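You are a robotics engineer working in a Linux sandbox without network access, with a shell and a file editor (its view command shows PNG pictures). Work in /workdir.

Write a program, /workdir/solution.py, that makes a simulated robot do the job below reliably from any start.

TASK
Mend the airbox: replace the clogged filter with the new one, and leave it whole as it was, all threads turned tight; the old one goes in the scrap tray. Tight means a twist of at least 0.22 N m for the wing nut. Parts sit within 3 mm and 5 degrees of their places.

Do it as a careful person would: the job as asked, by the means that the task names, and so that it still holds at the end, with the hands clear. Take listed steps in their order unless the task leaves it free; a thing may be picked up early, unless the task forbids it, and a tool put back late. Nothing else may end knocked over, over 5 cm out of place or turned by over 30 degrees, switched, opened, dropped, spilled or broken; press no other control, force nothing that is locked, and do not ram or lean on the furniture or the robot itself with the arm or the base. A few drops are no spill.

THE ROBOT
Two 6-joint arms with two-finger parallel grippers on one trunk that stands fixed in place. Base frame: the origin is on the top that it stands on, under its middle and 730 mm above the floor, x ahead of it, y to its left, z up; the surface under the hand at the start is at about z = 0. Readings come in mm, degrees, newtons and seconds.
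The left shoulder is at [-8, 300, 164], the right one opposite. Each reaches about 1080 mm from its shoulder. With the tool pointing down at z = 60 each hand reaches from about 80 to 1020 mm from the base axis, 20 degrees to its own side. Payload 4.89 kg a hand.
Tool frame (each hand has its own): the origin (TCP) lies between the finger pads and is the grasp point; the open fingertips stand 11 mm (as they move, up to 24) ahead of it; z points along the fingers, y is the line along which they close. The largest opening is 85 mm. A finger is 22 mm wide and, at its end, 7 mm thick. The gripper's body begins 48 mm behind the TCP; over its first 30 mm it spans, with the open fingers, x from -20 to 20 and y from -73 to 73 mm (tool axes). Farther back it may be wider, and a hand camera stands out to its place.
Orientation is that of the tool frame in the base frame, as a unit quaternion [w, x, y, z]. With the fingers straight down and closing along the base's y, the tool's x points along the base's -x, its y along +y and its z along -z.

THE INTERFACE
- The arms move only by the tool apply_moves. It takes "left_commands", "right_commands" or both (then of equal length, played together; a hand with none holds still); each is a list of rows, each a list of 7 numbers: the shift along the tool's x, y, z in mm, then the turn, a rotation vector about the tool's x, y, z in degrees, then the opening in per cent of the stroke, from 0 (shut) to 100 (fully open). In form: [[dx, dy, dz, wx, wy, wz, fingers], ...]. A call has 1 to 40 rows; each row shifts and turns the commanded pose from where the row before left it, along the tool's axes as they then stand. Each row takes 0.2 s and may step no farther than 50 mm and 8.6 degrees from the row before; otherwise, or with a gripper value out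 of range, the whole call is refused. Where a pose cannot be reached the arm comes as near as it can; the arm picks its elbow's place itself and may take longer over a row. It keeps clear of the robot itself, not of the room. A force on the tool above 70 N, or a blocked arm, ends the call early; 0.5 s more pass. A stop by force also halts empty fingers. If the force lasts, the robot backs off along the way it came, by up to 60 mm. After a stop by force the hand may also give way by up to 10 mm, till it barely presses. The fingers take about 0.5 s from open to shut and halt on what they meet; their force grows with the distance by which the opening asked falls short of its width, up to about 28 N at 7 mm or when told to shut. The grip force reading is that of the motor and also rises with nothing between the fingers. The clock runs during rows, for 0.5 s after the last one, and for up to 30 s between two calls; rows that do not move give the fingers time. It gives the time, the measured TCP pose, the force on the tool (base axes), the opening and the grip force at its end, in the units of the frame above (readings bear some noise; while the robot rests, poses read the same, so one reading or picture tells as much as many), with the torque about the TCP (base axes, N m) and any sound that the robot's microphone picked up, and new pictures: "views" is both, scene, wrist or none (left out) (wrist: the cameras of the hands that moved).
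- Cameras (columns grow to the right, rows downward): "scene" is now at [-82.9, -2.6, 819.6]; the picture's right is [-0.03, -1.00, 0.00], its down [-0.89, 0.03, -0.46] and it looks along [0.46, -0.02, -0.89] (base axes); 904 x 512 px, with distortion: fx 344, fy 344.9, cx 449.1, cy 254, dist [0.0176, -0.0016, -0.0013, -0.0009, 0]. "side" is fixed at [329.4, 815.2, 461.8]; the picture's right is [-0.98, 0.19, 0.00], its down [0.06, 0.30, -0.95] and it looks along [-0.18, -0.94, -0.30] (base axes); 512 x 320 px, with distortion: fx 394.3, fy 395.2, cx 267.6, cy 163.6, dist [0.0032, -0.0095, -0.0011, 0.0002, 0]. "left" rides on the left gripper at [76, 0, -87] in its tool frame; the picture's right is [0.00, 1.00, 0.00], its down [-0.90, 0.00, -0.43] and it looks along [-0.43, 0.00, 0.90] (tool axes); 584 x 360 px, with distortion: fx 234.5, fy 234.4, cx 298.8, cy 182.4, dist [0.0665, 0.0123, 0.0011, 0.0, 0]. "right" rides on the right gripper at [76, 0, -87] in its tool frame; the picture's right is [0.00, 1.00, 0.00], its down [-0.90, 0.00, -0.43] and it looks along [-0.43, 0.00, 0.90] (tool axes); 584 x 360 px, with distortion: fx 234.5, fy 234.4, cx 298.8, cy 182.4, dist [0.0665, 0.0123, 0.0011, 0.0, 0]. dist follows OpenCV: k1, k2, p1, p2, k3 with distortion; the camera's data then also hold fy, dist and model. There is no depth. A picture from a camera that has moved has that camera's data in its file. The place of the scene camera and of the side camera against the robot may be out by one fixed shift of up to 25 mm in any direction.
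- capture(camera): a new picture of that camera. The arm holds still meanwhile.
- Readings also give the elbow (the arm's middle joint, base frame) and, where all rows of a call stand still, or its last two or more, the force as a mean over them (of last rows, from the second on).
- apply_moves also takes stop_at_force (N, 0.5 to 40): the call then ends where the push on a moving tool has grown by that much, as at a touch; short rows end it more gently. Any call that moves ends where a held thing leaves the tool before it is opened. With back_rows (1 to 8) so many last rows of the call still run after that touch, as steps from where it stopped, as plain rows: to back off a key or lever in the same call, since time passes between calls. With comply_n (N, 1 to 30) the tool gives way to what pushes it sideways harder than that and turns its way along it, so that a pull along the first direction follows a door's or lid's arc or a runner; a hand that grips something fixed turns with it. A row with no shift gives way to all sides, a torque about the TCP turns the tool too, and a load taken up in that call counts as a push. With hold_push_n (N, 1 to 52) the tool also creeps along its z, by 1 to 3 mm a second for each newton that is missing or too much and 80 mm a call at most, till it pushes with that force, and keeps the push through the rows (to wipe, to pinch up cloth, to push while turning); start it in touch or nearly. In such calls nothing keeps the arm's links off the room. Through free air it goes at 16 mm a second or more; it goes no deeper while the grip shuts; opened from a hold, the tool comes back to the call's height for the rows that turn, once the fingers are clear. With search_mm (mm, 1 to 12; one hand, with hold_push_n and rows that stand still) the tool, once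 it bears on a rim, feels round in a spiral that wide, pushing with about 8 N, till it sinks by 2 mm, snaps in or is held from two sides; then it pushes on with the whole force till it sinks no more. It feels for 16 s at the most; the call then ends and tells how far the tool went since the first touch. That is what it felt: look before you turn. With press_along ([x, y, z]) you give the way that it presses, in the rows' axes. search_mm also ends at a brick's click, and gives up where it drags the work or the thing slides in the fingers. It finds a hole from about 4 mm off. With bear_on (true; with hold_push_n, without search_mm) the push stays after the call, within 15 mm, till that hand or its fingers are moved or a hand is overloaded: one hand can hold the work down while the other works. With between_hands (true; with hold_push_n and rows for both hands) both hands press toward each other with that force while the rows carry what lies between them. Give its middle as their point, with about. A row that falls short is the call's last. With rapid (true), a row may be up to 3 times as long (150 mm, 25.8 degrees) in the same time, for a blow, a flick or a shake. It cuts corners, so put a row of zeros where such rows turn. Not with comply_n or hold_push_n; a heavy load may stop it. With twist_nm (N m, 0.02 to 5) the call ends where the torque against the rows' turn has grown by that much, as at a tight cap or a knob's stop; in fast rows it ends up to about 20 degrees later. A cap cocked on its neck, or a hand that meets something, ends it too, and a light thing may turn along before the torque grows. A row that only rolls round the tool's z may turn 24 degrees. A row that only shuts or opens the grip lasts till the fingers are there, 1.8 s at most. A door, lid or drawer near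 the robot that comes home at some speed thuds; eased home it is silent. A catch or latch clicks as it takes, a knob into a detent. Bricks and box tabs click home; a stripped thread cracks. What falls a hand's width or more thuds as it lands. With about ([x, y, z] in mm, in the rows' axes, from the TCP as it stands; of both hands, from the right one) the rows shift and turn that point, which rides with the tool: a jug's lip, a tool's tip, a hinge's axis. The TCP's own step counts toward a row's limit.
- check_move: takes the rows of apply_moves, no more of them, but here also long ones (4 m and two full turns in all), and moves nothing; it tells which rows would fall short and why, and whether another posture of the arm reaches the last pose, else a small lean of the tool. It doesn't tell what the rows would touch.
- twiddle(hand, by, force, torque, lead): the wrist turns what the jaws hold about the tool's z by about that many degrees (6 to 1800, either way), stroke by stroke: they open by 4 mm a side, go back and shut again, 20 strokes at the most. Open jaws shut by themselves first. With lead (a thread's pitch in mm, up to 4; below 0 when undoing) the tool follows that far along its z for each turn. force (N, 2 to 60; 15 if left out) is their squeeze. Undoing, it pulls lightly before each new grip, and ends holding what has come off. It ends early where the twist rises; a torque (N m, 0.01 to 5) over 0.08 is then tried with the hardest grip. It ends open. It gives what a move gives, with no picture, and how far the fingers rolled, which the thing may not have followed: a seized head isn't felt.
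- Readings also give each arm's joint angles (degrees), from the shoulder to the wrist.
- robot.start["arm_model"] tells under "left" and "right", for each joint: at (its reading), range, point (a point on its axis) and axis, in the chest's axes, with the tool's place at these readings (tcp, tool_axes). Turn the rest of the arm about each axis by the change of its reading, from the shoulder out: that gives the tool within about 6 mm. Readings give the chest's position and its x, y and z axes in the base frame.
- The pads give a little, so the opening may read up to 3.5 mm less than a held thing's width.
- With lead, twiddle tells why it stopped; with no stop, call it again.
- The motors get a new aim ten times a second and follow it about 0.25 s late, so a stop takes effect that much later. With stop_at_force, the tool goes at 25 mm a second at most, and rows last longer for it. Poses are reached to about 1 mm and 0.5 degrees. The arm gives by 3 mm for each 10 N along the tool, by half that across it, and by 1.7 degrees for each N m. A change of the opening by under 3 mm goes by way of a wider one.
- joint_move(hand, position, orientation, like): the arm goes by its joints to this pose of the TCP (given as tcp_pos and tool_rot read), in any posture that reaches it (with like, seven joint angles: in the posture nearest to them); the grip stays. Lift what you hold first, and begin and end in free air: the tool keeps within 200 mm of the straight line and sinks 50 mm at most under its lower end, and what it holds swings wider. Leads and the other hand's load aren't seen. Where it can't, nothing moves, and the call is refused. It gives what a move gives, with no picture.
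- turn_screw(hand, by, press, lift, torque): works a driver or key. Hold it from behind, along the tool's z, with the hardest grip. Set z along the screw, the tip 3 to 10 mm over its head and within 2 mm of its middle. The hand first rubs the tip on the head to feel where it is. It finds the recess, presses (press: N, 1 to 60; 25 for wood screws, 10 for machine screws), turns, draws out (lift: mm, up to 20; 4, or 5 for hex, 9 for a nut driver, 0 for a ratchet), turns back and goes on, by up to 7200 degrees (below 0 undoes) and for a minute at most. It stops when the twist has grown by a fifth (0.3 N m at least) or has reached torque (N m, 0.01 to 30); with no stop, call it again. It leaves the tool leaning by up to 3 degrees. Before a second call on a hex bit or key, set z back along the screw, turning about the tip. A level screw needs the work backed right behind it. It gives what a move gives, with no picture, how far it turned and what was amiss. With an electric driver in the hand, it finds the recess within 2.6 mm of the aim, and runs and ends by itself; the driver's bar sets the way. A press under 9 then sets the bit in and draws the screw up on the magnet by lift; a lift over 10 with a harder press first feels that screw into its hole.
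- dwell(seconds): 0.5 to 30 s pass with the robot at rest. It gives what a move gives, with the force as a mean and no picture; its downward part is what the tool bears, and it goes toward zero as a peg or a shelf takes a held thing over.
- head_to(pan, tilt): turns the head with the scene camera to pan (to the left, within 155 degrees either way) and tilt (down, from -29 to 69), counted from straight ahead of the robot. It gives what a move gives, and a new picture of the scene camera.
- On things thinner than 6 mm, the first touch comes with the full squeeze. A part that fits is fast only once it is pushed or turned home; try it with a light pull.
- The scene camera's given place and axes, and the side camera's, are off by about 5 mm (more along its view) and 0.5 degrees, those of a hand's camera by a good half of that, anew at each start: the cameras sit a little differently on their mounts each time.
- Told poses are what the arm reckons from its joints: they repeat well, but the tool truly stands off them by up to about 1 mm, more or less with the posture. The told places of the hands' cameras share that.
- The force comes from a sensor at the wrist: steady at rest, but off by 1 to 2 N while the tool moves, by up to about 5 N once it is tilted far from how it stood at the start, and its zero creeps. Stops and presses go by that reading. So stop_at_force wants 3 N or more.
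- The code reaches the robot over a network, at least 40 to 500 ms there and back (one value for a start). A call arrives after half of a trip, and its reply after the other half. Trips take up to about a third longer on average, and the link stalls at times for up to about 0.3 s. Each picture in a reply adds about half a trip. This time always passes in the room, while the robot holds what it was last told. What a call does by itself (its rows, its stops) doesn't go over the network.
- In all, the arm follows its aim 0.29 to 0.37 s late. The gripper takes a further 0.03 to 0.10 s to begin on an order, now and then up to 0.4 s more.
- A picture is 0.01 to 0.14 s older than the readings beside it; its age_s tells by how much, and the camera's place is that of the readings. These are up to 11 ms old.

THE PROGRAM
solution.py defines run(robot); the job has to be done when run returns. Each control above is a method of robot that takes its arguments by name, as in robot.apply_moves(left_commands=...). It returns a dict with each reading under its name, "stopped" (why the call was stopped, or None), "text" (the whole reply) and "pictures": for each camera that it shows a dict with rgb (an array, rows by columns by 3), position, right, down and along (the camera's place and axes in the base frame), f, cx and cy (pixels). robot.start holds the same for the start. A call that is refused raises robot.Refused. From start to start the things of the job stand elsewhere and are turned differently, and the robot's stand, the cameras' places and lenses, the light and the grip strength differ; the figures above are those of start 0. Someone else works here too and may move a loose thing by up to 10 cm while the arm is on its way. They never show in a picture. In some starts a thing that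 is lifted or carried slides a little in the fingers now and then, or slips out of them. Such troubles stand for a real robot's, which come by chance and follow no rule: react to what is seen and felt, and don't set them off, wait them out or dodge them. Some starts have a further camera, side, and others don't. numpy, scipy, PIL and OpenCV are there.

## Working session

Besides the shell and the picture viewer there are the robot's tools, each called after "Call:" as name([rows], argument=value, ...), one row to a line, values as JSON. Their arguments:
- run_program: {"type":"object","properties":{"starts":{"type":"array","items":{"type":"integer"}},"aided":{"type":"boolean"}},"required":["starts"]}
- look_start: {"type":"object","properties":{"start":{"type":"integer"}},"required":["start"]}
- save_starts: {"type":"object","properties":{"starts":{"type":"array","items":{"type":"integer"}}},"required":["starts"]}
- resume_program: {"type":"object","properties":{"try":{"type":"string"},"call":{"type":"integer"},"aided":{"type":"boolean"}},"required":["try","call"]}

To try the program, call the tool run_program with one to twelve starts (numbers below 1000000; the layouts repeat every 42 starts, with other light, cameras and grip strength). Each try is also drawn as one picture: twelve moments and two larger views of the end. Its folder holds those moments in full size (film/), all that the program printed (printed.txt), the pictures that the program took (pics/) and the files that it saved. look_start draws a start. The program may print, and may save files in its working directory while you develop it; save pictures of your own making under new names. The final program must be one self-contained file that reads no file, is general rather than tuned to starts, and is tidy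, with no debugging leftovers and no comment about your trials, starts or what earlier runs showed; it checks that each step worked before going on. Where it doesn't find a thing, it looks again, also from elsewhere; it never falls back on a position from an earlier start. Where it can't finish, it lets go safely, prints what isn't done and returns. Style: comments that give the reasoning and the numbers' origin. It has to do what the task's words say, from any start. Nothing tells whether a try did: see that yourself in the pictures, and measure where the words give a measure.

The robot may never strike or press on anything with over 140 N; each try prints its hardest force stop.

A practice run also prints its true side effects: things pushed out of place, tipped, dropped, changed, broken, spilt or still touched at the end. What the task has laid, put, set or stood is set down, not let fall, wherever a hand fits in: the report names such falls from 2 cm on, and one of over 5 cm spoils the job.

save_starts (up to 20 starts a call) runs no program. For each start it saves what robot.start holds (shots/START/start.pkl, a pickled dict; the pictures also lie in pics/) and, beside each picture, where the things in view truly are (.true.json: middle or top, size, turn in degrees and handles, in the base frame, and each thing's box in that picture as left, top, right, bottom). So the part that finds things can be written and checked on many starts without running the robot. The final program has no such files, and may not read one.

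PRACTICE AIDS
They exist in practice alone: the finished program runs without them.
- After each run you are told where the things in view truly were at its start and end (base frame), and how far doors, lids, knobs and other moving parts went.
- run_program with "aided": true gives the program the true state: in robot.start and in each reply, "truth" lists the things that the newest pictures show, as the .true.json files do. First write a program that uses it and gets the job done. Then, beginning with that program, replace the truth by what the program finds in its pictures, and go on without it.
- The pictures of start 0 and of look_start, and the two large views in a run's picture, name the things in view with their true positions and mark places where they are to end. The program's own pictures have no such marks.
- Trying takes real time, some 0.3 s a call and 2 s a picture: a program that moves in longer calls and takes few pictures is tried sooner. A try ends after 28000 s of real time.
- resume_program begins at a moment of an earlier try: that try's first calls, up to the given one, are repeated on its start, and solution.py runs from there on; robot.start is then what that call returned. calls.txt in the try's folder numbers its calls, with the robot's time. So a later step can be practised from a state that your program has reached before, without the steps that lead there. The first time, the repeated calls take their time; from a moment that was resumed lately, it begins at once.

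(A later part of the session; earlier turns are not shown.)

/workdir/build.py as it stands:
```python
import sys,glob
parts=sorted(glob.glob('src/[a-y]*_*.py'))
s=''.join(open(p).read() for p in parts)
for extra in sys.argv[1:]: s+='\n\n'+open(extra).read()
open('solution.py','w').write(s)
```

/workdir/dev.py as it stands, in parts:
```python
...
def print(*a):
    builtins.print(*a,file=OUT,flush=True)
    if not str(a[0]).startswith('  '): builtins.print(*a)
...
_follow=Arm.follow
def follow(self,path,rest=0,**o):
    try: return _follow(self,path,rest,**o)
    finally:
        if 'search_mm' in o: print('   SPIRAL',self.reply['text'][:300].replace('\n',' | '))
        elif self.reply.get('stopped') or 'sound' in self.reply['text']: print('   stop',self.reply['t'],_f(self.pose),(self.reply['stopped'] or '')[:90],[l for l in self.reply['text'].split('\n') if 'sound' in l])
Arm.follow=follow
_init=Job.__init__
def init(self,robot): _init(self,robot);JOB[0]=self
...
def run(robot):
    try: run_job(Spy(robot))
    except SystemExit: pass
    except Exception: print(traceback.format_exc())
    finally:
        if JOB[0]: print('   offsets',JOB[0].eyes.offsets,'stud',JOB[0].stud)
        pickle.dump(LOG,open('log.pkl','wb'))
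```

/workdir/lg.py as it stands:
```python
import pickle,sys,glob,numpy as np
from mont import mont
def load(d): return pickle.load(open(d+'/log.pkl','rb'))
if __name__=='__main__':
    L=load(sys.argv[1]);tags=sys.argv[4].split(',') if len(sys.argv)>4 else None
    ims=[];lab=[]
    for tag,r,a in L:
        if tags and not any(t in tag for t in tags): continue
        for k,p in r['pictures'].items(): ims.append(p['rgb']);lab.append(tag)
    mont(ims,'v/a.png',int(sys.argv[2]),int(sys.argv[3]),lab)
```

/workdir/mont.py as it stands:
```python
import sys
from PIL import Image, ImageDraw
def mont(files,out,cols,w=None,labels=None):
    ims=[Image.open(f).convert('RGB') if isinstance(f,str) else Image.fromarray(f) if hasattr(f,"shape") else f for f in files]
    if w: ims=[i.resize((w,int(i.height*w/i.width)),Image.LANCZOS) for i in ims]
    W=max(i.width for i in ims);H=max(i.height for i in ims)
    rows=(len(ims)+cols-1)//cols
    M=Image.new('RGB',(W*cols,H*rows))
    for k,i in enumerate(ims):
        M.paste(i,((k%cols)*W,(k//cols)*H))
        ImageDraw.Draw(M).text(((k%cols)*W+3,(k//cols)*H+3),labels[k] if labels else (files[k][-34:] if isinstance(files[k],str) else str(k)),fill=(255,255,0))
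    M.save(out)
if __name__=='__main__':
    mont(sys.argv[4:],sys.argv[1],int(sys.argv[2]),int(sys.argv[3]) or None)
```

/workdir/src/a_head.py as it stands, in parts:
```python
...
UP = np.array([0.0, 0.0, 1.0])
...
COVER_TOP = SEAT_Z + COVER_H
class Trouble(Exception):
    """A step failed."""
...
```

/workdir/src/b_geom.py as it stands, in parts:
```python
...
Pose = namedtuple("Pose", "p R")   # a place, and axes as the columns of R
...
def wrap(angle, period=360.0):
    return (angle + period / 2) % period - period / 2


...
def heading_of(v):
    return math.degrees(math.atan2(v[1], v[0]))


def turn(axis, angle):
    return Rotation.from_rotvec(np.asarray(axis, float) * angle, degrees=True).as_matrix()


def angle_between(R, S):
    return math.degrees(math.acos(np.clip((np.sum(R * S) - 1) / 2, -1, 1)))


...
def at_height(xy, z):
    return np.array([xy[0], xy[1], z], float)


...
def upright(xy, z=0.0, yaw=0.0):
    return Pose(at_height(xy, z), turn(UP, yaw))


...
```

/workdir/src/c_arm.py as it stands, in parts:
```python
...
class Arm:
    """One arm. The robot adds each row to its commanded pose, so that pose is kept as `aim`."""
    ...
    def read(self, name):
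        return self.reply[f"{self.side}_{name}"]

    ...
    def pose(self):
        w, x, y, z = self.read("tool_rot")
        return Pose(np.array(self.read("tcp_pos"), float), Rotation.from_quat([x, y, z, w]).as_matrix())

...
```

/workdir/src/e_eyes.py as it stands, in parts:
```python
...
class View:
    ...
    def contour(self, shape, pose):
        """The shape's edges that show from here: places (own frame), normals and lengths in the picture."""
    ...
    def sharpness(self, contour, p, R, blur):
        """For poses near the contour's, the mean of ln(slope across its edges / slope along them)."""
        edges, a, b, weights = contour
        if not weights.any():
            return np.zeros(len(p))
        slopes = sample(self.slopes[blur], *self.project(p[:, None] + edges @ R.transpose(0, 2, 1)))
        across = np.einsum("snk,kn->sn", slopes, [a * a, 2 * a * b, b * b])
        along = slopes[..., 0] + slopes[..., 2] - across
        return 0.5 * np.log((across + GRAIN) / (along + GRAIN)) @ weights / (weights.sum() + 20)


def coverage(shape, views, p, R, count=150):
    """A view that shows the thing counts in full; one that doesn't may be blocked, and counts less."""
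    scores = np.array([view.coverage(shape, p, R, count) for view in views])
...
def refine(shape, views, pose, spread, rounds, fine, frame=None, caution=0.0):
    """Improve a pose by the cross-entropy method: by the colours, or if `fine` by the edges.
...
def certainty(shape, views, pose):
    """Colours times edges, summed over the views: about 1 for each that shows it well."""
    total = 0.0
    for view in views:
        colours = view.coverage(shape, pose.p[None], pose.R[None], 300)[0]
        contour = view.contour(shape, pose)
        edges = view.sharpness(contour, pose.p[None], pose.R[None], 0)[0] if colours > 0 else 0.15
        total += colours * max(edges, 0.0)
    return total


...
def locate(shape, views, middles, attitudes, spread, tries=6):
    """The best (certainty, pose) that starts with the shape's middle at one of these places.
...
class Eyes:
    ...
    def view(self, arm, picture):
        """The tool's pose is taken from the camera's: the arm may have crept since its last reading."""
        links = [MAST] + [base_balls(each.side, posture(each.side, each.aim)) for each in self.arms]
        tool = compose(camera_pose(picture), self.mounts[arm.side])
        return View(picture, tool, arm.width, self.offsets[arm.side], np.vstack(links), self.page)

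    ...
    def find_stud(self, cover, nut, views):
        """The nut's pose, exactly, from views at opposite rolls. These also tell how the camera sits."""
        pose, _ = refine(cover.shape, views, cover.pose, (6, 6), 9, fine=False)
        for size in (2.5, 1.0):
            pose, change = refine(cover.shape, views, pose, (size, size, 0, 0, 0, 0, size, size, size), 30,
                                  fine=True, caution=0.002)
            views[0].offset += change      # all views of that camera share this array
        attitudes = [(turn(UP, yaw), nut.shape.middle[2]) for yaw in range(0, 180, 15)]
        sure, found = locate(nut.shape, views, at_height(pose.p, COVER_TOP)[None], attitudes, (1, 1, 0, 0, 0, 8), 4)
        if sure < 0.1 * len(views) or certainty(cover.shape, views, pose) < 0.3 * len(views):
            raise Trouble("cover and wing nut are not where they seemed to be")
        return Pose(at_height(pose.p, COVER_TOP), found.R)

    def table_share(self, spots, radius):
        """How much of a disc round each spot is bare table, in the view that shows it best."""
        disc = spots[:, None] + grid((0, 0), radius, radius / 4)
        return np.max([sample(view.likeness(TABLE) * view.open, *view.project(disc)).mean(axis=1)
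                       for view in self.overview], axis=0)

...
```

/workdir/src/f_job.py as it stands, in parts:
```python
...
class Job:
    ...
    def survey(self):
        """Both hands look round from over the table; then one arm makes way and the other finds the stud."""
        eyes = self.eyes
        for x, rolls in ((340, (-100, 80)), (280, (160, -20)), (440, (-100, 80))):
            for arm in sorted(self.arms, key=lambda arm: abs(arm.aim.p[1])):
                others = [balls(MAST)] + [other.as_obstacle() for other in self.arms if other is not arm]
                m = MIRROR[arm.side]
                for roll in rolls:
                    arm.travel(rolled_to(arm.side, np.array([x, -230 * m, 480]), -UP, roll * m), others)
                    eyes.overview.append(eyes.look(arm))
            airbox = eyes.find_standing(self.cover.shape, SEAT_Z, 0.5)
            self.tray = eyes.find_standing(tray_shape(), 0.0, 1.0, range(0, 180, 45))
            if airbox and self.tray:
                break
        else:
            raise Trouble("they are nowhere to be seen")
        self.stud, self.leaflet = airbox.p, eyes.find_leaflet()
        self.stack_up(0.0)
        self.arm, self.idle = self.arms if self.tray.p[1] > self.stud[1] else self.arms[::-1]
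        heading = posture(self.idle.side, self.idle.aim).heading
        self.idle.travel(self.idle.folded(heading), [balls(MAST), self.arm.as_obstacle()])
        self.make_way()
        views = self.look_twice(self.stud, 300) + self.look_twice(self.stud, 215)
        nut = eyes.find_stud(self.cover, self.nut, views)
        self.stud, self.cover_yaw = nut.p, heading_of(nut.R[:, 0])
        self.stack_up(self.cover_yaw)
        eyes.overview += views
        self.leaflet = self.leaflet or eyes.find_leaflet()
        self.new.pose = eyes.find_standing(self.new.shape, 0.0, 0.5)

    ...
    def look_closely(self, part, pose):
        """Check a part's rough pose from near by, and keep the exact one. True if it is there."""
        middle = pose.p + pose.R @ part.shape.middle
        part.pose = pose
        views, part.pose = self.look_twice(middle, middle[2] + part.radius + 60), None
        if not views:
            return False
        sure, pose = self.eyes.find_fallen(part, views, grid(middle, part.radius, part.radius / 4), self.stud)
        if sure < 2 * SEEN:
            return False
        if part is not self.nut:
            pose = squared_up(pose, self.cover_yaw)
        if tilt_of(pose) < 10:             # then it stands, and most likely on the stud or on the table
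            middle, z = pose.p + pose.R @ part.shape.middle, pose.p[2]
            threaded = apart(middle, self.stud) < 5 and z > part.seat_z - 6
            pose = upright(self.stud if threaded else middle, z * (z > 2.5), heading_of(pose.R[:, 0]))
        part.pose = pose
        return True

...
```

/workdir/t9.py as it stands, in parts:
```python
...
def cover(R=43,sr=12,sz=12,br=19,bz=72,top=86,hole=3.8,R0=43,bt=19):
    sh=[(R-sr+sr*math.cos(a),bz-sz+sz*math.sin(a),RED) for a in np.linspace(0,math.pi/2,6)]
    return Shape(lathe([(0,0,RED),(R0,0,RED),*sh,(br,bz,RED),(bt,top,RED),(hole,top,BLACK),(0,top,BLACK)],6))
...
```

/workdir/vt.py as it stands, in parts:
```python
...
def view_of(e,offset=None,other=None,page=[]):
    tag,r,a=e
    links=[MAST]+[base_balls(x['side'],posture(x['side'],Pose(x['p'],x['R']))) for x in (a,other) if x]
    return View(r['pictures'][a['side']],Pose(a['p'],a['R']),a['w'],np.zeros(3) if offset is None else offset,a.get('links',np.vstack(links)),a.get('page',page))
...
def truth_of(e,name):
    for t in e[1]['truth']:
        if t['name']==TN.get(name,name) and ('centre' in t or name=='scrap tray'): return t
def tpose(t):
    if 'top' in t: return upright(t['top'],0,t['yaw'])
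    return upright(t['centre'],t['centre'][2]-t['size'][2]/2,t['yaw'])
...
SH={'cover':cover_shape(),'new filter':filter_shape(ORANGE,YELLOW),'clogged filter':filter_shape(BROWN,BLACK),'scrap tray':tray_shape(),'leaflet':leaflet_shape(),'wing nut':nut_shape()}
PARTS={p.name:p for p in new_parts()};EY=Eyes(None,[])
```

```bash
cd /workdir; cat runs/032_start1/out.txt; echo; cut -c1-220 runs/032_start3/out.txt; python3 lg.py runs/032_start1 4 480
```

```text
   11.8 #5 find_standing . 78.00 0.50 -> [ 133.6 -100.1   78. ]/y0/t0 
   11.8 #5 find_standing . 0.00 1.00 . -> [142.1 229.5   0. ]/y90/t0 
   11.8 #5 find_standing . 0.00 1.40 . -> [ 386.7 -158.9    0. ]/y-84/t0 
   11.8 #5 make_way -> None @[339.9 229.6 479.9]/y89/t180 w85.2 r-80 F[-0.4 -0.3 -0.1] T0.02
   54.9 #9 find_stud cover wing nut . -> RAISED 
Stopped: cover and wing nut are not where they seemed to be. Not done: find the airbox and the tray; take the wing nut off; take the cover off; put the clogged filter in the tray; fit the new filter; fit the cover; screw the wing nut on tight
   offsets {'left': array([-0.3, -1.5,  1.8]), 'right': array([0., 0., 0.])} stud [ 133.6 -100.1   78. ]

   25.1 #5 find_standing . 78.00 0.50 -> [167.  101.1  78. ]/y0/t0 
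   25.1 #5 find_standing . 0.00 1.00 . -> [ 160.2 -225.7    0. ]/y90/t0 
   25.1 #5 find_standing . 0.00 1.40 . -> None 
   12.4 #5 make_way -> None @[ 340.9 -230.5  479.6]/y-89/t180 w85.1 r80 F[0.2 0.2 0.2] T-0.01
   57.3 #9 find_stud cover wing nut . -> [170.3  99.6 164. ]/y89/t0 
   57.3 #9 find_standing . 0.00 1.40 . -> None 
   57.3 #9 find_standing . 0.00 0.50 -> [275.  250.2   0. ]/y0/t0 
   97.7 #9 is_on_thread -> True @[169.7  99.8 191.8]/y-26/t180 w12.3 r91 F[-0.7  3.4  0.2] T-0.03
   111.0 #9 is_on_thread -> True @[170.   99.7 192.7]/y-27/t180 w12.3 r90 F[-0.6 -0.1  2.8] T-0.03
   124.0 #9 is_on_thread -> True @[170.1  99.7 193.2]/y-27/t180 w12.3 r90 F[2.3 1.3 1.9] T-0.02
   138.5 #9 is_on_thread -> True @[170.3  99.6 192.9]/y-26/t180 w12.3 r90 F[ 3.   2.3 -0.5] T-0.02
   157.2 #9 is_on_thread -> True @[170.5  99.3 193.8]/y-26/t180 w12.3 r90 F[2.8 2.7 0.2] T-0.02
   170.3 #9 is_on_thread -> True @[170.1  99.8 194.3]/y-26/t180 w12.3 r90 F[3.4 3.3 0.2] T-0.02
   189.7 #9 is_on_thread -> True @[170.4  99.6 194.5]/y-26/t180 w12.3 r91 F[ 3.4  2.4 -0.5] T-0.02
   208.4 #9 is_on_thread -> True @[170.4  99.6 195.7]/y-26/t180 w12.3 r90 F[3.2 2.2 1.7] T-0.01
   227.3 #9 is_on_thread -> True @[170.6  99.6 195.8]/y-26/t180 w12.3 r90 F[ 3.2  1.8 -0.7] T-0.02
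   246.2 #9 is_on_thread -> True @[170.   99.7 196.3]/y-27/t180 w12.0 r90 F[ 0.3 -0.4  1.6] T0.0
   258.5 #9 is_on_thread -> False @[169.6  99.6 198. ]/y-26/t180 w12.3 r90 F[ 0.1  0.4 -0.4] T0.0
   265.1 #9 take wing nut -> None @[169.9  99.7 225.7]/y49/t180 w12.3 r165 F[ 0.1  0.2 -1.3] T0.0
   270.2 #9 carry wing nut [105.1 -78.8   0. ]/y-30/t0 35.00 -> True @[105.4 -78.9  62.4]/y-30/t180 w12.3 r91 F[0.7 0.2 0.3] T0.03
   stop 276.2 [105.3 -79.2  27.2]/y-30/t180 stopped in row 21 (right hand): the force on the tool changed by as much as was asked; the []
   279.6 #9 stand wing nut [105.1 -78.8   0. ]/y-30/t0 -> None @[104.7 -79.7  82. ]/y-30/t180 w34.4 r91 F[ 0.6  0.4 -0.7] T0.0
   279.6 #10 find_again wing nut . False -> (0.95, [105.7 -79.4   0. ]/y-30/t0) 
   279.6 #10 make_way cover -> None @[104.7 -79.7  82. ]/y-30/t180 w34.4 r91 F[ 0.6  0.4 -0.7] T0.0
   294.4 #10 close_on cover (., 38.00, 74.00) -> None @[169.9  99.6 174.9]/y-136/t180 w37.2 r-20 F[ 0.4  0.2 -0.2] T0.01
   299.8 #10 lift cover -> None @[169.6  98.9 287.5]/y-136/t180 w37.2 r-20 F[ 0.   0.5 -1.3] T0.0
   299.8 #11 in_hand cover . [-0.2  0.  96.7]/y135/t180 -> (0.84, [-1.3 -0.  97.9]/y135/t180) 
   299.8 #11 take cover -> None @[169.6  98.9 287.5]/y-136/t180 w37.2 r-20 F[ 0.   0.5 -1.3] T0.0
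   304.0 #11 carry cover [305.  -61.2   0. ]/y60/t0 35.00 -> True @[305.2 -61.3 132.4]/y-165/t180 w37.2 r-22 F[ 0.8  0.3 -0.7] T0.0
   304.0 #12 in_hand cover . [-1.3 -0.  97.9]/y135/t180 -> (0.48, [-1.1 -0.  97.9]/y135/t180) 
   stop 310.6 [304.9 -61.3  97.2]/y-165/t180 stopped in row 22 (right hand): the force on the tool changed by as much as was asked; the []
   314.0 #12 stand cover [305.  -61.2   0. ]/y60/t0 -> None @[305.  -61.3 151.9]/y-165/t180 w59.6 r-22 F[ 0.8  0.3 -0.1] T-0.01
   314.0 #13 find_again cover . False -> (1.30, [305.7 -61.8   0. ]/y60/t0) 
   314.0 #13 make_way clogged filter -> None @[305.  -61.3 151.9]/y-165/t180 w59.6 r-22 F[ 0.8  0.3 -0.1] T-0.01
   327.4 #13 close_on clogged filter (., 56.00, 46.00) -> None @[170.2  99.9 144.7]/y-121/t180 w55.7 r-4 F[ 0.2 -0.1  2.3] T0.01
   332.8 #13 lift clogged filter -> None @[170.2  99.4 256.6]/y-121/t180 w55.7 r-4 F[ 0.1  0.4 -1. ] T0.0
   332.8 #14 in_hand clogged filter . [ 0.2  0.  66.1]/y150/t180 -> (0.74, [ 0.3 -0.  67.3]/y150/t180) 
   332.8 #14 take clogged filter -> None @[170.2  99.4 256.6]/y-121/t180 w55.7 r-4 F[ 0.1  0.4 -1. ] T0.0
   336.6 #15 in_hand clogged filter . [ 0.3 -0.  67.3]/y150/t180 -> (0.90, [-0.4 -0.  67.9]/y150/t180) 
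   341.3 #15 carry clogged filter [ 160.2 -225.7    4. ]/y0/t0 44.00 -> True @[ 160.5 -225.7  116.8]/y150/t180 w55.7 r-54 F[ 0.3  0.8 -0.2] T0.03
   341.3 #16 in_hand clogged filter . [-0.4 -0.  67.9]/y150/t180 -> (0.75, [-0.5 -0.  68.1]/y150/t180) 
   stop 348.1 [ 161.1 -225.6   70.4]/y150/t180 stopped in row 23 (right hand): the force on the tool changed by as much as was asked; the []
   351.5 #16 stand clogged filter [ 160.2 -225.7    4. ]/y0/t0 -> None @[ 160.5 -225.7  125.4]/y150/t180 w78.4 r-54 F[ 0.6  0.6 -0.5] T-0.01
   351.5 #17 find_again clogged filter . False -> (1.06, [ 160.7 -225.5    4. ]/y0/t0) 
   351.5 #17 make_way new filter -> None @[ 160.5 -225.7  125.4]/y150/t180 w78.4 r-54 F[ 0.6  0.6 -0.5] T-0.01
   359.5 #18 find_again new filter . False -> (1.16, [276.1 250.7   0. ]/y0/t0) 
   369.2 #19 find_again new filter . False -> (1.05, [276.  250.8   0. ]/y0/t0) 
   372.6 #19 close_on new filter (., 56.00, 46.00) -> None @[275.  250.7  66.2]/y-120/t180 w55.7 r-1 F[0.5 0.4 0.2] T0.0
   375.0 #19 lift new filter -> None @[274.6 250.6 105.3]/y-120/t180 w55.7 r-1 F[ 0.6  0.3 -1.6] T-0.01
   375.0 #20 in_hand new filter . [-0.2  0.  65.8]/y-120/t180 -> (0.80, [-1.2 -0.  67.4]/y-120/t180) 
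   375.0 #20 take new filter -> None @[274.6 250.6 105.3]/y-120/t180 w55.7 r-1 F[ 0.6  0.3 -1.6] T-0.01
   377.0 #21 in_hand new filter . [-1.2 -0.  67.4]/y-120/t180 -> (0.91, [-1.5 -0.  67.4]/y-120/t180) 
   380.8 #21 carry new filter [170.   99.7  78. ]/y0/t0 113.00 -> True @[169.2  97.5 258.8]/y-120/t180 w55.7 r-3 F[ 0.7  0.5 -0.4] T0.0
   385.5 #22 in_hand new filter . [-1.5 -0.  67.4]/y-120/t180 -> (0.86, [-1.3 -0.  67.3]/y-120/t180) 
   stop 398.3 [169.6  98.6 144.2]/y-120/t180 stopped in row 22 (right hand): the force on the tool changed by as much as was asked; the []
   398.3 #23 in_hand new filter . [-1.3 -0.  67.3]/y-120/t180 -> (0.69, [-0.8 -0.  66.8]/y-120/t180) 
   402.2 #24 find_again new filter . True -> (1.03, [170.3  99.6  77.5]/y0/t0) 
   402.2 #24 fit new filter -> None @[169.6  98.3 199.4]/y-120/t180 w77.6 r-3 F[ 0.7  0.6 -0.8] T-0.01
   402.2 #24 make_way cover -> None @[169.6  98.3 199.4]/y-120/t180 w77.6 r-3 F[ 0.7  0.6 -0.8] T-0.01
   405.6 #25 find_again cover . False -> (1.38, [305.8 -61.7   0. ]/y60/t0) 
   415.4 #26 find_again cover . False -> (1.04, [305.4 -61.8   0. ]/y60/t0) 
   424.4 #26 close_on cover (., 38.00, 74.00) -> None @[306.3 -60.2  96.9]/y-120/t180 w37.2 r23 F[0.7 0.5 0.5] T0.0
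   427.0 #26 lift cover -> None @[306.6 -60.1 136.4]/y-120/t180 w37.2 r23 F[ 0.7  0.6 -0.9] T-0.02
   427.0 #27 in_hand cover . [ 1.1  0.  96.9]/y180/t180 -> (1.03, [ 0.  -0.  98.1]/y-180/t180) 
   427.0 #27 take cover -> None @[306.6 -60.1 136.4]/y-120/t180 w37.2 r23 F[ 0.7  0.6 -0.9] T-0.02
   431.3 #27 carry cover [170.   99.7  78. ]/y89/t0 113.00 -> True @[170.4 100.3 289. ]/y-91/t180 w37.2 r26 F[ 0.8  0.5 -1.5] T-0.01
   436.5 #28 in_hand cover . [ 0.  -0.  98.1]/y-180/t180 -> (1.00, [ 0.4 -0.  98.3]/y-180/t180) 
   stop 452.7 [170.4 100.1 175.1]/y-91/t180 stopped in row 11 (right hand): the force on the tool changed by as much as was asked; the []
   452.7 #29 in_hand cover . [ 0.4 -0.  98.3]/y-180/t180 -> (0.89, [-0.3 -0.  98.1]/y-180/t180) 
   456.6 #30 find_again cover . True -> (1.34, [170.7  99.1  77.3]/y89/t0) 
   456.6 #30 fit cover -> None @[170.6  99.8 230.1]/y-91/t180 w59.6 r26 F[ 0.6  1.  -0.6] T-0.02
   456.6 #30 make_way wing nut -> None @[170.6  99.8 230.1]/y-91/t180 w59.6 r26 F[ 0.6  1.  -0.6] T-0.02
   461.4 #31 find_again wing nut . False -> (0.99, [106.1 -79.6  -0. ]/y-28/t0) 
   471.6 #32 find_again wing nut . False -> (1.12, [106.8 -79.8   0. ]/y-30/t0) 
   481.0 #32 close_on wing nut ((0, 180), 12.40, 2.50) -> None @[106.3 -79.3  26.4]/y-30/t180 w12.9 r91 F[ 0.8  0.5 -0.4] T0.0
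   483.6 #32 lift wing nut -> None @[106.2 -79.5  67.1]/y-30/t180 w12.9 r91 F[ 0.6  0.2 -0.6] T-0.01
   483.6 #32 take wing nut -> None @[106.2 -79.5  67.1]/y-30/t180 w12.9 r91 F[ 0.6  0.2 -0.6] T-0.01
   488.4 #32 carry wing nut [170.   99.7 169. ]/y-27/t0 28.00 -> True @[171.4  99.4 224.1]/y-26/t180 w12.9 r90 F[0.3 0.6 0. ] T-0.01
   stop 497.9 [170.8  99.2 195.5]/y-26/t180 stopped in row 32 (right hand): the force on the tool changed by as much as was asked; the []
   504.5 #32 is_on_thread -> True @[169.4 100.1 195.1]/y154/t180 w12.3 r-90 F[-4.6  5.   0.1] T0.03
   stop 656.0 [170.3  99.7 191. ]/y-105/t180 stopped in row 6 (right hand): the torque grew by the amount asked; the commanded pose is  []
   679.8 #32 screw_on wing nut -> None @[169.8  99.6 290.9]/y-164/t180 w47.3 r-47 F[ 0.7  0.5 -1. ] T-0.02
The airbox is mended.
   offsets {'left': array([0., 0., 0.]), 'right': array([-2.4, -1.9, -1.5])} stud [170.1  99.7 195.6]
```

View /workdir/v/a.png

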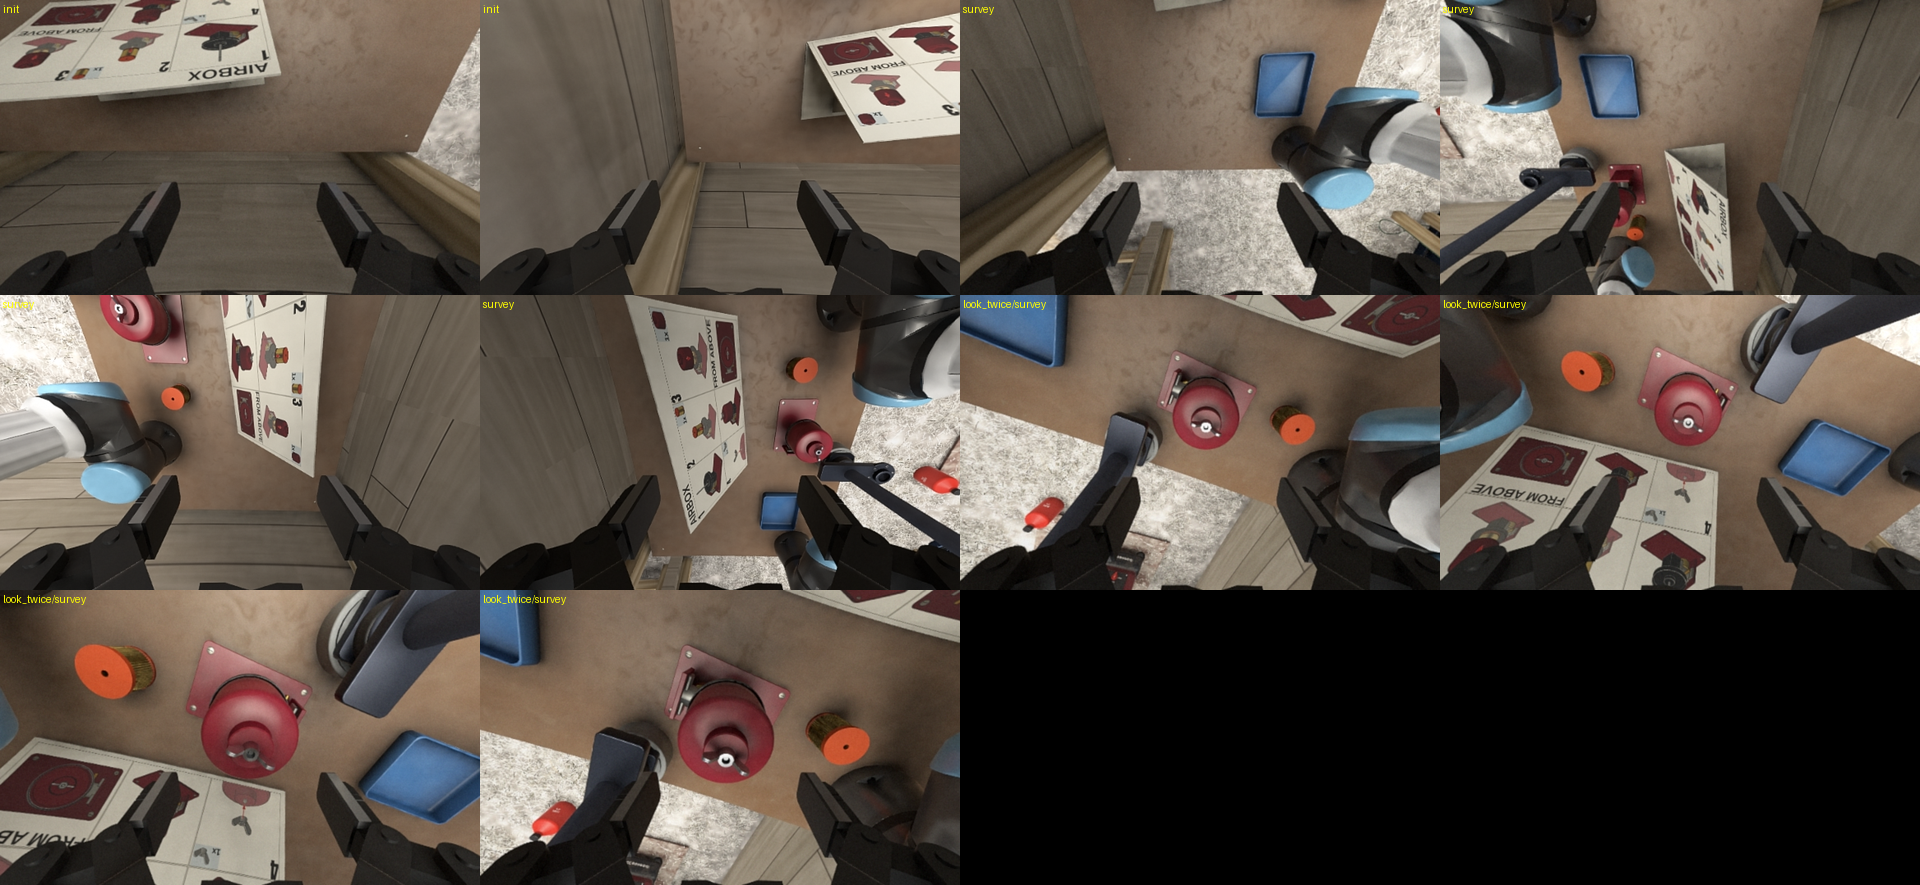

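```bash
cd /workdir && export OMP_NUM_THREADS=1 && sed -i 's/EY=Eyes(None,\[\])/EY=Eyes.__new__(Eyes)/' vt.py && cat > t28.py <<'E'
from vt import *
for d in sorted(glob.glob('runs/029*')+glob.glob('runs/03[2-9]*')):
    L=load(d);E=[e for e in L if e[2] and (e[0]=='survey' and e[2]['p'][2]<320 or e[0]=='look_twice/survey')][:4];off=np.zeros(3);V=[view_of(e,off) for e in E]
    if len(V)<4: continue
    t=truth_of(E[0],'cover') if E[0][1]['truth'] else None
    if not t: continue
    P=tpose(t);s=SH['cover']
    Q,_=refine(s,V,Pose(P.p+[3,-3,0],P.R),(6,6),9,False)
    for size in (2.5,1):
        Q,o=refine(s,V,Q,(size,size,0,0,0,0,size,size,size),30,True,caution=0.002);off+=o
    n=SH['wing nut'];c,N=locate(n,V,at_height(Q.p,COVER_TOP)[None],[(turn(UP,a),9.4) for a in range(0,180,15)],(1,1,0,0,0,8),4)
    yaws=np.arange(0,180,3);S=[]
    for y in yaws:
        X=upright(Q.p,COVER_TOP,y);S.append(sum(v.sharpness(v.contour(n,X),X.p[None],X.R[None],0)[0] for v in V))
    S=np.array(S);b=yaws[S.argmax()];rest=S[abs(wrap(yaws-b,180))>15].max()
    print(d[5:],'stud',(Q.p-P.p)[:2],'off',off,f'cover {certainty(s,V,Q):.2f} nut {c:.2f}',round(heading_of(N.R[:,0])),f'edges {b} {S.max():.2f} next {rest:.2f}')
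E
python3 t28.py
```

```text
029_start10 stud [0.51 0.9 ] off [-1.22  1.96 -0.52] cover 1.89 nut 1.02 91 edges 90 3.36 next 2.50
029_start11 stud [0.08 0.74] off [-1.74  0.91  0.21] cover 2.44 nut 0.55 90 edges 90 3.08 next 2.34
029_start13 stud [-0.66  0.14] off [-1.19  1.24 -0.36] cover 1.71 nut 0.80 90 edges 90 3.06 next 2.40
029_start14 stud [-0.91 -0.25] off [ 3.12  0.25 -2.55] cover 2.04 nut 0.68 89 edges 90 3.02 next 2.31
029_start15 stud [0.71 0.06] off [-0.45 -0.5  -2.5 ] cover 2.12 nut 0.82 91 edges 90 3.37 next 2.62
029_start16 stud [-0.25  0.2 ] off [ 0.13 -0.19 -1.55] cover 2.03 nut 0.73 89 edges 90 3.25 next 2.40
029_start18 stud [-0.25 -0.2 ] off [ 0.49 -1.16 -2.61] cover 1.86 nut 0.64 90 edges 90 3.02 next 2.23
029_start19 stud [0.   0.25] off [-1.01  2.55 -0.01] cover 2.44 nut 0.47 90 edges 90 3.20 next 2.40
029_start20 stud [ 0.21 -0.17] off [-2.83  0.62  2.21] cover 2.62 nut 0.53 90 edges 90 3.57 next 2.64
029_start6 stud [-0.74  0.1 ] off [-2.5   1.86  2.52] cover 2.05 nut 0.81 89 edges 90 3.19 next 2.34
029_start8 stud [0.05 0.67] off [-0.8  -0.17 -0.4 ] cover 1.77 nut 0.38 91 edges 90 3.05 next 2.26
029_start9 stud [ 0.86 -0.03] off [ 0.35  1.01 -1.68] cover 2.38 nut 0.60 90 edges 90 3.14 next 2.33
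032_start1 stud [ 1.05 -0.25] off [-0.17 -1.53  1.71] cover 2.26 nut 0.27 90 edges 90 3.01 next 2.12
032_start17 stud [0.17 0.81] off [ 2.78 -1.06 -3.58] cover 3.23 nut 0.99 89 edges 90 3.04 next 2.27
032_start3 stud [ 0.31 -0.41] off [-2.41 -1.87 -1.46] cover 2.55 nut 0.75 89 edges 90 3.30 next 2.43
```

```bash
cd /workdir && python3 - <<'E'
p='src/e_eyes.py';s=open(p).read()
old=s[s.index("        attitudes = [(turn(UP, yaw), nut.shape.middle[2])"):s.index("    def table_share")]
new='''        nuts = [upright(pose.p, COVER_TOP, yaw) for yaw in range(0, 180, 3)]     # it mirrors the red: go by its edges
        edges = [np.mean([view.outline_score(nut.shape, each) for view in views]) for each in nuts]
        if max(edges) < 0.4 or certainty(cover.shape, views, pose) < 0.2 * len(views):     # half of what is usual
            raise Trouble("cover and wing nut are not where they seemed to be")
        return nuts[np.argmax(edges)]

'''
s=s.replace(old,new)
s=s.replace('''(weights.sum() + 20)
''','''(weights.sum() + 20)

    def outline_score(self, shape, pose):
        return self.sharpness(self.contour(shape, pose), pose.p[None], pose.R[None], 0)[0]
''')
old=s[s.index("        contour = view.contour(shape, pose)\n        edges = view"):s.index("    return total\n")]
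s=s.replace(old,"        total += colours * (max(view.outline_score(shape, pose), 0.0) if colours > 0 else 0.15)\n")
open(p,'w').write(s)
p='src/f_job.py';s=open(p).read()
s=s.replace('''        nut = eyes.find_stud''','''        if not views:
            raise Trouble("the airbox is out of reach")
        nut = eyes.find_stud''')
open(p,'w').write(s)
p='dev.py';s=open(p).read()
s=s.replace("_init=Job.__init__","""_settle=Arm.settle;SET=[]
def settle(self,goal,*a):
    t=self.reply['t'];n=N[0];_settle(self,goal,*a);SET.append((N[0]-n,*(self.pose.p-goal.p),angle_between(self.pose.R,goal.R)))
Arm.settle=settle;N=[0]
_init=Job.__init__""").replace("    try: return _follow(self,path,rest,**o)","    N[0]+=1\n    try: return _follow(self,path,rest,**o)").replace("        pickle.dump(LOG,open('log.pkl','wb'))","        pickle.dump(LOG,open('log.pkl','wb'));pickle.dump(SET,open('set.pkl','wb'))")
open(p,'w').write(s)
E
python3 build.py dev.py
```

```text
(no output)
```

Call:
run_program(starts=[1,4,6,8,9,13,16,20,23,27,37,38], aided=true)

```text
start 1: the program ran to its end; ended at 747 s after 438 calls; force stops 0; side effects: none; picture: runs/033_start1/film.png
truly, at the start (base frame, mm): new filter middle [152.0, -265.0, 33.0], turned -145.0 degrees; airbox cover middle [130.0, -100.0, 121.0], turned -90.0 degrees; wing nut middle [130.0, -100.0, 174.0], turned -90.0 degrees; scrap tray top [140.0, 230.0, 4.0], turned -90.0 degrees; leaflet middle [386.0, -161.0, 133.0], turned -83.0 degrees
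truly, at the end (base frame, mm): new filter middle [131.0, -99.0, 111.0], turned -144.0 degrees; airbox cover middle [131.0, -100.0, 121.0], turned -90.0 degrees; wing nut middle [130.0, -100.0, 173.0], turned -95.0 degrees; clogged filter middle [143.0, 205.0, 37.0], turned -1.0 degrees; scrap tray top [140.0, 230.0, 4.0], turned -90.0 degrees; leaflet middle [386.0, -161.0, 133.0], turned -83.0 degrees; scrap tray middle [140.0, 230.0, 15.0], turned -90.0 degrees
cover: it slipped out of the fingers
cover: it slipped out of the fingers
The airbox is mended.

start 4: the program ran to its end; ended at 726 s after 395 calls; force stops 0; side effects: none; picture: runs/033_start4/film.png
truly, at the start (base frame, mm): new filter middle [177.0, -366.0, 33.0], turned 10.0 degrees; airbox cover middle [130.0, -100.0, 121.0], turned -90.0 degrees; wing nut middle [130.0, -100.0, 174.0], turned -90.0 degrees; scrap tray top [140.0, 230.0, 4.0], turned -90.0 degrees; leaflet middle [447.0, -93.0, 133.0], turned -75.0 degrees
truly, at the end (base frame, mm): new filter middle [130.0, -101.0, 111.0], turned 10.0 degrees; airbox cover middle [129.0, -99.0, 121.0], turned -90.0 degrees; wing nut middle [130.0, -100.0, 173.0], turned -93.0 degrees; clogged filter middle [143.0, 224.0, 37.0], turned 89.0 degrees; scrap tray top [140.0, 230.0, 4.0], turned -90.0 degrees; leaflet middle [447.0, -93.0, 133.0], turned -75.0 degrees; scrap tray middle [140.0, 230.0, 15.0], turned -90.0 degrees
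The airbox is mended.

start 6: the program ran to its end; ended at 921 s after 429 calls; force stops 0; side effects: none; picture: runs/033_start6/film.png
truly, at the start (base frame, mm): new filter middle [194.0, -319.0, 33.0], turned 104.0 degrees; airbox cover middle [130.0, -100.0, 121.0], turned -90.0 degrees; wing nut middle [130.0, -100.0, 174.0], turned -90.0 degrees; scrap tray top [140.0, 230.0, 4.0], turned -90.0 degrees; leaflet middle [399.0, 25.0, 133.0], turned -92.0 degrees
truly, at the end (base frame, mm): airbox cover middle [129.0, -100.0, 121.0], turned -151.0 degrees; wing nut middle [130.0, -100.0, 173.0], turned 84.0 degrees; clogged filter middle [142.0, 227.0, 37.0], turned 90.0 degrees; scrap tray top [140.0, 230.0, 4.0], turned -90.0 degrees; leaflet middle [399.0, 25.0, 133.0], turned -92.0 degrees; scrap tray middle [140.0, 230.0, 15.0], turned -90.0 degrees
cover: it slipped out of the fingers
cover: it slipped out of the fingers
The airbox is mended.

start 8: the program ran to its end; ended at 619 s after 345 calls; force stops 0; side effects: none; picture: runs/033_start8/film.png
truly, at the start (base frame, mm): new filter middle [138.0, -238.0, 33.0], turned 28.0 degrees; airbox cover middle [130.0, -100.0, 121.0], turned -90.0 degrees; wing nut middle [130.0, -100.0, 174.0], turned -90.0 degrees; scrap tray top [140.0, 230.0, 4.0], turned -90.0 degrees; leaflet middle [404.0, -230.0, 133.0], turned -93.0 degrees
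truly, at the end (base frame, mm): new filter middle [129.0, -101.0, 111.0], turned 27.0 degrees; airbox cover middle [130.0, -101.0, 121.0], turned -90.0 degrees; wing nut middle [130.0, -100.0, 173.0], turned -105.0 degrees; clogged filter middle [140.0, 204.0, 37.0], turned -3.0 degrees; scrap tray top [140.0, 230.0, 4.0], turned -90.0 degrees; leaflet middle [404.0, -230.0, 133.0], turned -93.0 degrees; scrap tray middle [140.0, 230.0, 15.0], turned -90.0 degrees
The airbox is mended.

start 9: the program ran to its end; ended at 728 s after 365 calls; force stops 0; side effects: none; picture: runs/033_start9/film.png
truly, at the start (base frame, mm): new filter middle [8.0, -152.0, 33.0], turned -5.0 degrees; airbox cover middle [130.0, -100.0, 121.0], turned -90.0 degrees; wing nut middle [130.0, -100.0, 174.0], turned -90.0 degrees; scrap tray top [140.0, 230.0, 4.0], turned -90.0 degrees; leaflet middle [424.0, -100.0, 133.0], turned -91.0 degrees
truly, at the end (base frame, mm): new filter middle [131.0, -100.0, 111.0], turned -5.0 degrees; airbox cover middle [130.0, -100.0, 121.0], turned -60.0 degrees; wing nut middle [130.0, -100.0, 173.0], turned 79.0 degrees; clogged filter middle [162.0, 210.0, 37.0], turned 4.0 degrees; scrap tray top [140.0, 230.0, 4.0], turned -90.0 degrees; leaflet middle [424.0, -100.0, 133.0], turned -91.0 degrees; scrap tray middle [140.0, 230.0, 15.0], turned -90.0 degrees
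cover: it slipped out of the fingers
The airbox is mended.

start 13: the program ran to its end; ended at 649 s after 374 calls; force stops 0; side effects: none; picture: runs/033_start13/film.png
truly, at the start (base frame, mm): new filter middle [230.0, -207.0, 33.0], turned -46.0 degrees; airbox cover middle [130.0, -100.0, 121.0], turned -90.0 degrees; wing nut middle [130.0, -100.0, 174.0], turned -90.0 degrees; scrap tray top [140.0, 230.0, 4.0], turned -90.0 degrees; leaflet middle [429.0, -100.0, 133.0], turned -89.0 degrees
truly, at the end (base frame, mm): new filter middle [130.0, -101.0, 111.0], turned -44.0 degrees; airbox cover middle [129.0, -101.0, 121.0], turned -90.0 degrees; wing nut middle [130.0, -100.0, 173.0], turned -95.0 degrees; clogged filter middle [139.0, 224.0, 37.0], turned 179.0 degrees; scrap tray top [140.0, 230.0, 4.0], turned -90.0 degrees; leaflet middle [429.0, -100.0, 133.0], turned -89.0 degrees; scrap tray middle [140.0, 230.0, 15.0], turned -90.0 degrees
The airbox is mended.

start 16: the program ran to its end; ended at 1014 s after 522 calls; force stops 0; side effects: none; picture: runs/033_start16/film.png
truly, at the start (base frame, mm): new filter middle [80.0, -276.0, 33.0], turned 92.0 degrees; airbox cover middle [130.0, -100.0, 121.0], turned -90.0 degrees; wing nut middle [130.0, -100.0, 174.0], turned -90.0 degrees; scrap tray top [140.0, 230.0, 4.0], turned -90.0 degrees; leaflet middle [475.0, -191.0, 133.0], turned -98.0 degrees
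truly, at the end (base frame, mm): airbox cover middle [130.0, -100.0, 121.0], turned -90.0 degrees; wing nut middle [130.0, -100.0, 173.0], turned -97.0 degrees; clogged filter middle [162.0, 214.0, 37.0], turned 0.0 degrees; scrap tray top [140.0, 230.0, 4.0], turned -90.0 degrees; leaflet middle [475.0, -191.0, 133.0], turned -98.0 degrees; scrap tray middle [140.0, 230.0, 15.0], turned -90.0 degrees
new filter: it does not go down on the stud
wing nut: it slipped out of the fingers
wing nut: it needs a better grip
The airbox is mended.

start 20: the program ran to its end; ended at 855 s after 395 calls; force stops 0; side effects: none; picture: runs/033_start20/film.png
truly, at the start (base frame, mm): new filter middle [93.0, -224.0, 33.0], turned 173.0 degrees; airbox cover middle [130.0, -100.0, 121.0], turned -90.0 degrees; wing nut middle [130.0, -100.0, 174.0], turned -90.0 degrees; scrap tray top [140.0, 230.0, 4.0], turned -90.0 degrees; leaflet middle [414.0, -146.0, 133.0], turned -92.0 degrees
truly, at the end (base frame, mm): airbox cover middle [129.0, -101.0, 121.0], turned -90.0 degrees; wing nut middle [130.0, -100.0, 173.0], turned -103.0 degrees; clogged filter middle [147.0, 228.0, 37.0], turned 179.0 degrees; scrap tray top [140.0, 230.0, 4.0], turned -90.0 degrees; leaflet middle [414.0, -146.0, 133.0], turned -92.0 degrees; scrap tray middle [140.0, 230.0, 15.0], turned -90.0 degrees
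wing nut: it slipped out of the fingers
The airbox is mended.

start 23: the program ran to its end; ended at 745 s after 382 calls; force stops 0; side effects: none; picture: runs/033_start23/film.png
truly, at the start (base frame, mm): new filter middle [51.0, 213.0, 33.0], turned -18.0 degrees; airbox cover middle [170.0, 100.0, 121.0], turned 90.0 degrees; wing nut middle [170.0, 100.0, 174.0], turned 90.0 degrees; scrap tray top [160.0, -230.0, 4.0], turned 90.0 degrees
truly, at the end (base frame, mm): new filter middle [169.0, 100.0, 111.0], turned -47.0 degrees; airbox cover middle [169.0, 100.0, 121.0], turned 90.0 degrees; wing nut middle [170.0, 100.0, 173.0], turned -142.0 degrees; clogged filter middle [161.0, -233.0, 37.0], turned 180.0 degrees; scrap tray top [160.0, -230.0, 4.0], turned 90.0 degrees; leaflet middle [-175.0, 80.0, 133.0], turned 90.0 degrees; scrap tray middle [160.0, -230.0, 15.0], turned 90.0 degrees
new filter: the right arm did not get to [ 52. 213. 121.]
The airbox is mended.

start 27: the program ran to its end; ended at 878 s after 492 calls; force stops 0; side effects: none; picture: runs/033_start27/film.png
truly, at the start (base frame, mm): new filter middle [132.0, -289.0, 33.0], turned 101.0 degrees; airbox cover middle [130.0, -100.0, 121.0], turned -90.0 degrees; wing nut middle [130.0, -100.0, 174.0], turned -90.0 degrees; scrap tray top [140.0, 230.0, 4.0], turned -90.0 degrees; leaflet middle [375.0, 20.0, 133.0], turned -100.0 degrees
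truly, at the end (base frame, mm): new filter middle [129.0, -99.0, 111.0], turned 106.0 degrees; airbox cover middle [130.0, -99.0, 121.0], turned -29.0 degrees; wing nut middle [263.0, -260.0, 10.0], turned 180.0 degrees; clogged filter middle [142.0, 206.0, 37.0], turned -2.0 degrees; scrap tray top [140.0, 230.0, 4.0], turned -90.0 degrees; leaflet middle [375.0, 20.0, 133.0], turned -100.0 degrees
cover: it slipped out of the fingers
wing nut: it slipped out of the fingers
wing nut: it needs a better grip
wing nut: it needs a better grip
wing nut: it needs a better grip
wing nut: it needs a better grip
wing nut: it needs a better grip
wing nut: it needs a better grip
wing nut: it needs a better grip
Stopped: the wing nut could not be handled. Not done: screw the wing nut on tight

start 37: the program ran to its end; ended at 614 s after 308 calls; force stops 0; side effects: none; picture: runs/033_start37/film.png
truly, at the start (base frame, mm): new filter middle [506.0, -3.0, 33.0], turned 179.0 degrees; airbox cover middle [370.0, 0.0, 121.0], turned 90.0 degrees; wing nut middle [370.0, 0.0, 174.0], turned 90.0 degrees; scrap tray top [360.0, -330.0, 4.0], turned 90.0 degrees; scrap tray middle [360.0, -330.0, 15.0], turned 90.0 degrees
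truly, at the end (base frame, mm): new filter middle [371.0, 0.0, 111.0], turned 179.0 degrees; airbox cover middle [370.0, 0.0, 121.0], turned 90.0 degrees; wing nut middle [370.0, 0.0, 173.0], turned 12.0 degrees; clogged filter middle [360.0, -329.0, 37.0], turned 31.0 degrees; scrap tray top [360.0, -330.0, 4.0], turned 90.0 degrees; leaflet middle [173.0, 71.0, 133.0], turned 90.0 degrees; scrap tray middle [360.0, -330.0, 15.0], turned 90.0 degrees
The airbox is mended.

start 38: the program ran to its end; ended at 764 s after 417 calls; force stops 0; side effects: none; picture: runs/033_start38/film.png
truly, at the start (base frame, mm): new filter middle [47.0, -278.0, 33.0], turned -138.0 degrees; airbox cover middle [130.0, -100.0, 121.0], turned -90.0 degrees; wing nut middle [130.0, -100.0, 174.0], turned -90.0 degrees; scrap tray top [140.0, 230.0, 4.0], turned -90.0 degrees; leaflet middle [391.0, -26.0, 133.0], turned -79.0 degrees
truly, at the end (base frame, mm): new filter middle [131.0, -101.0, 111.0], turned -117.0 degrees; airbox cover middle [130.0, -100.0, 121.0], turned -126.0 degrees; wing nut middle [130.0, -100.0, 173.0], turned 84.0 degrees; clogged filter middle [141.0, 205.0, 37.0], turned -1.0 degrees; scrap tray top [140.0, 230.0, 4.0], turned -90.0 degrees; leaflet middle [391.0, -26.0, 133.0], turned -79.0 degrees; scrap tray middle [140.0, 230.0, 15.0], turned -90.0 degrees
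cover: it slipped out of the fingers
The airbox is mended.
```

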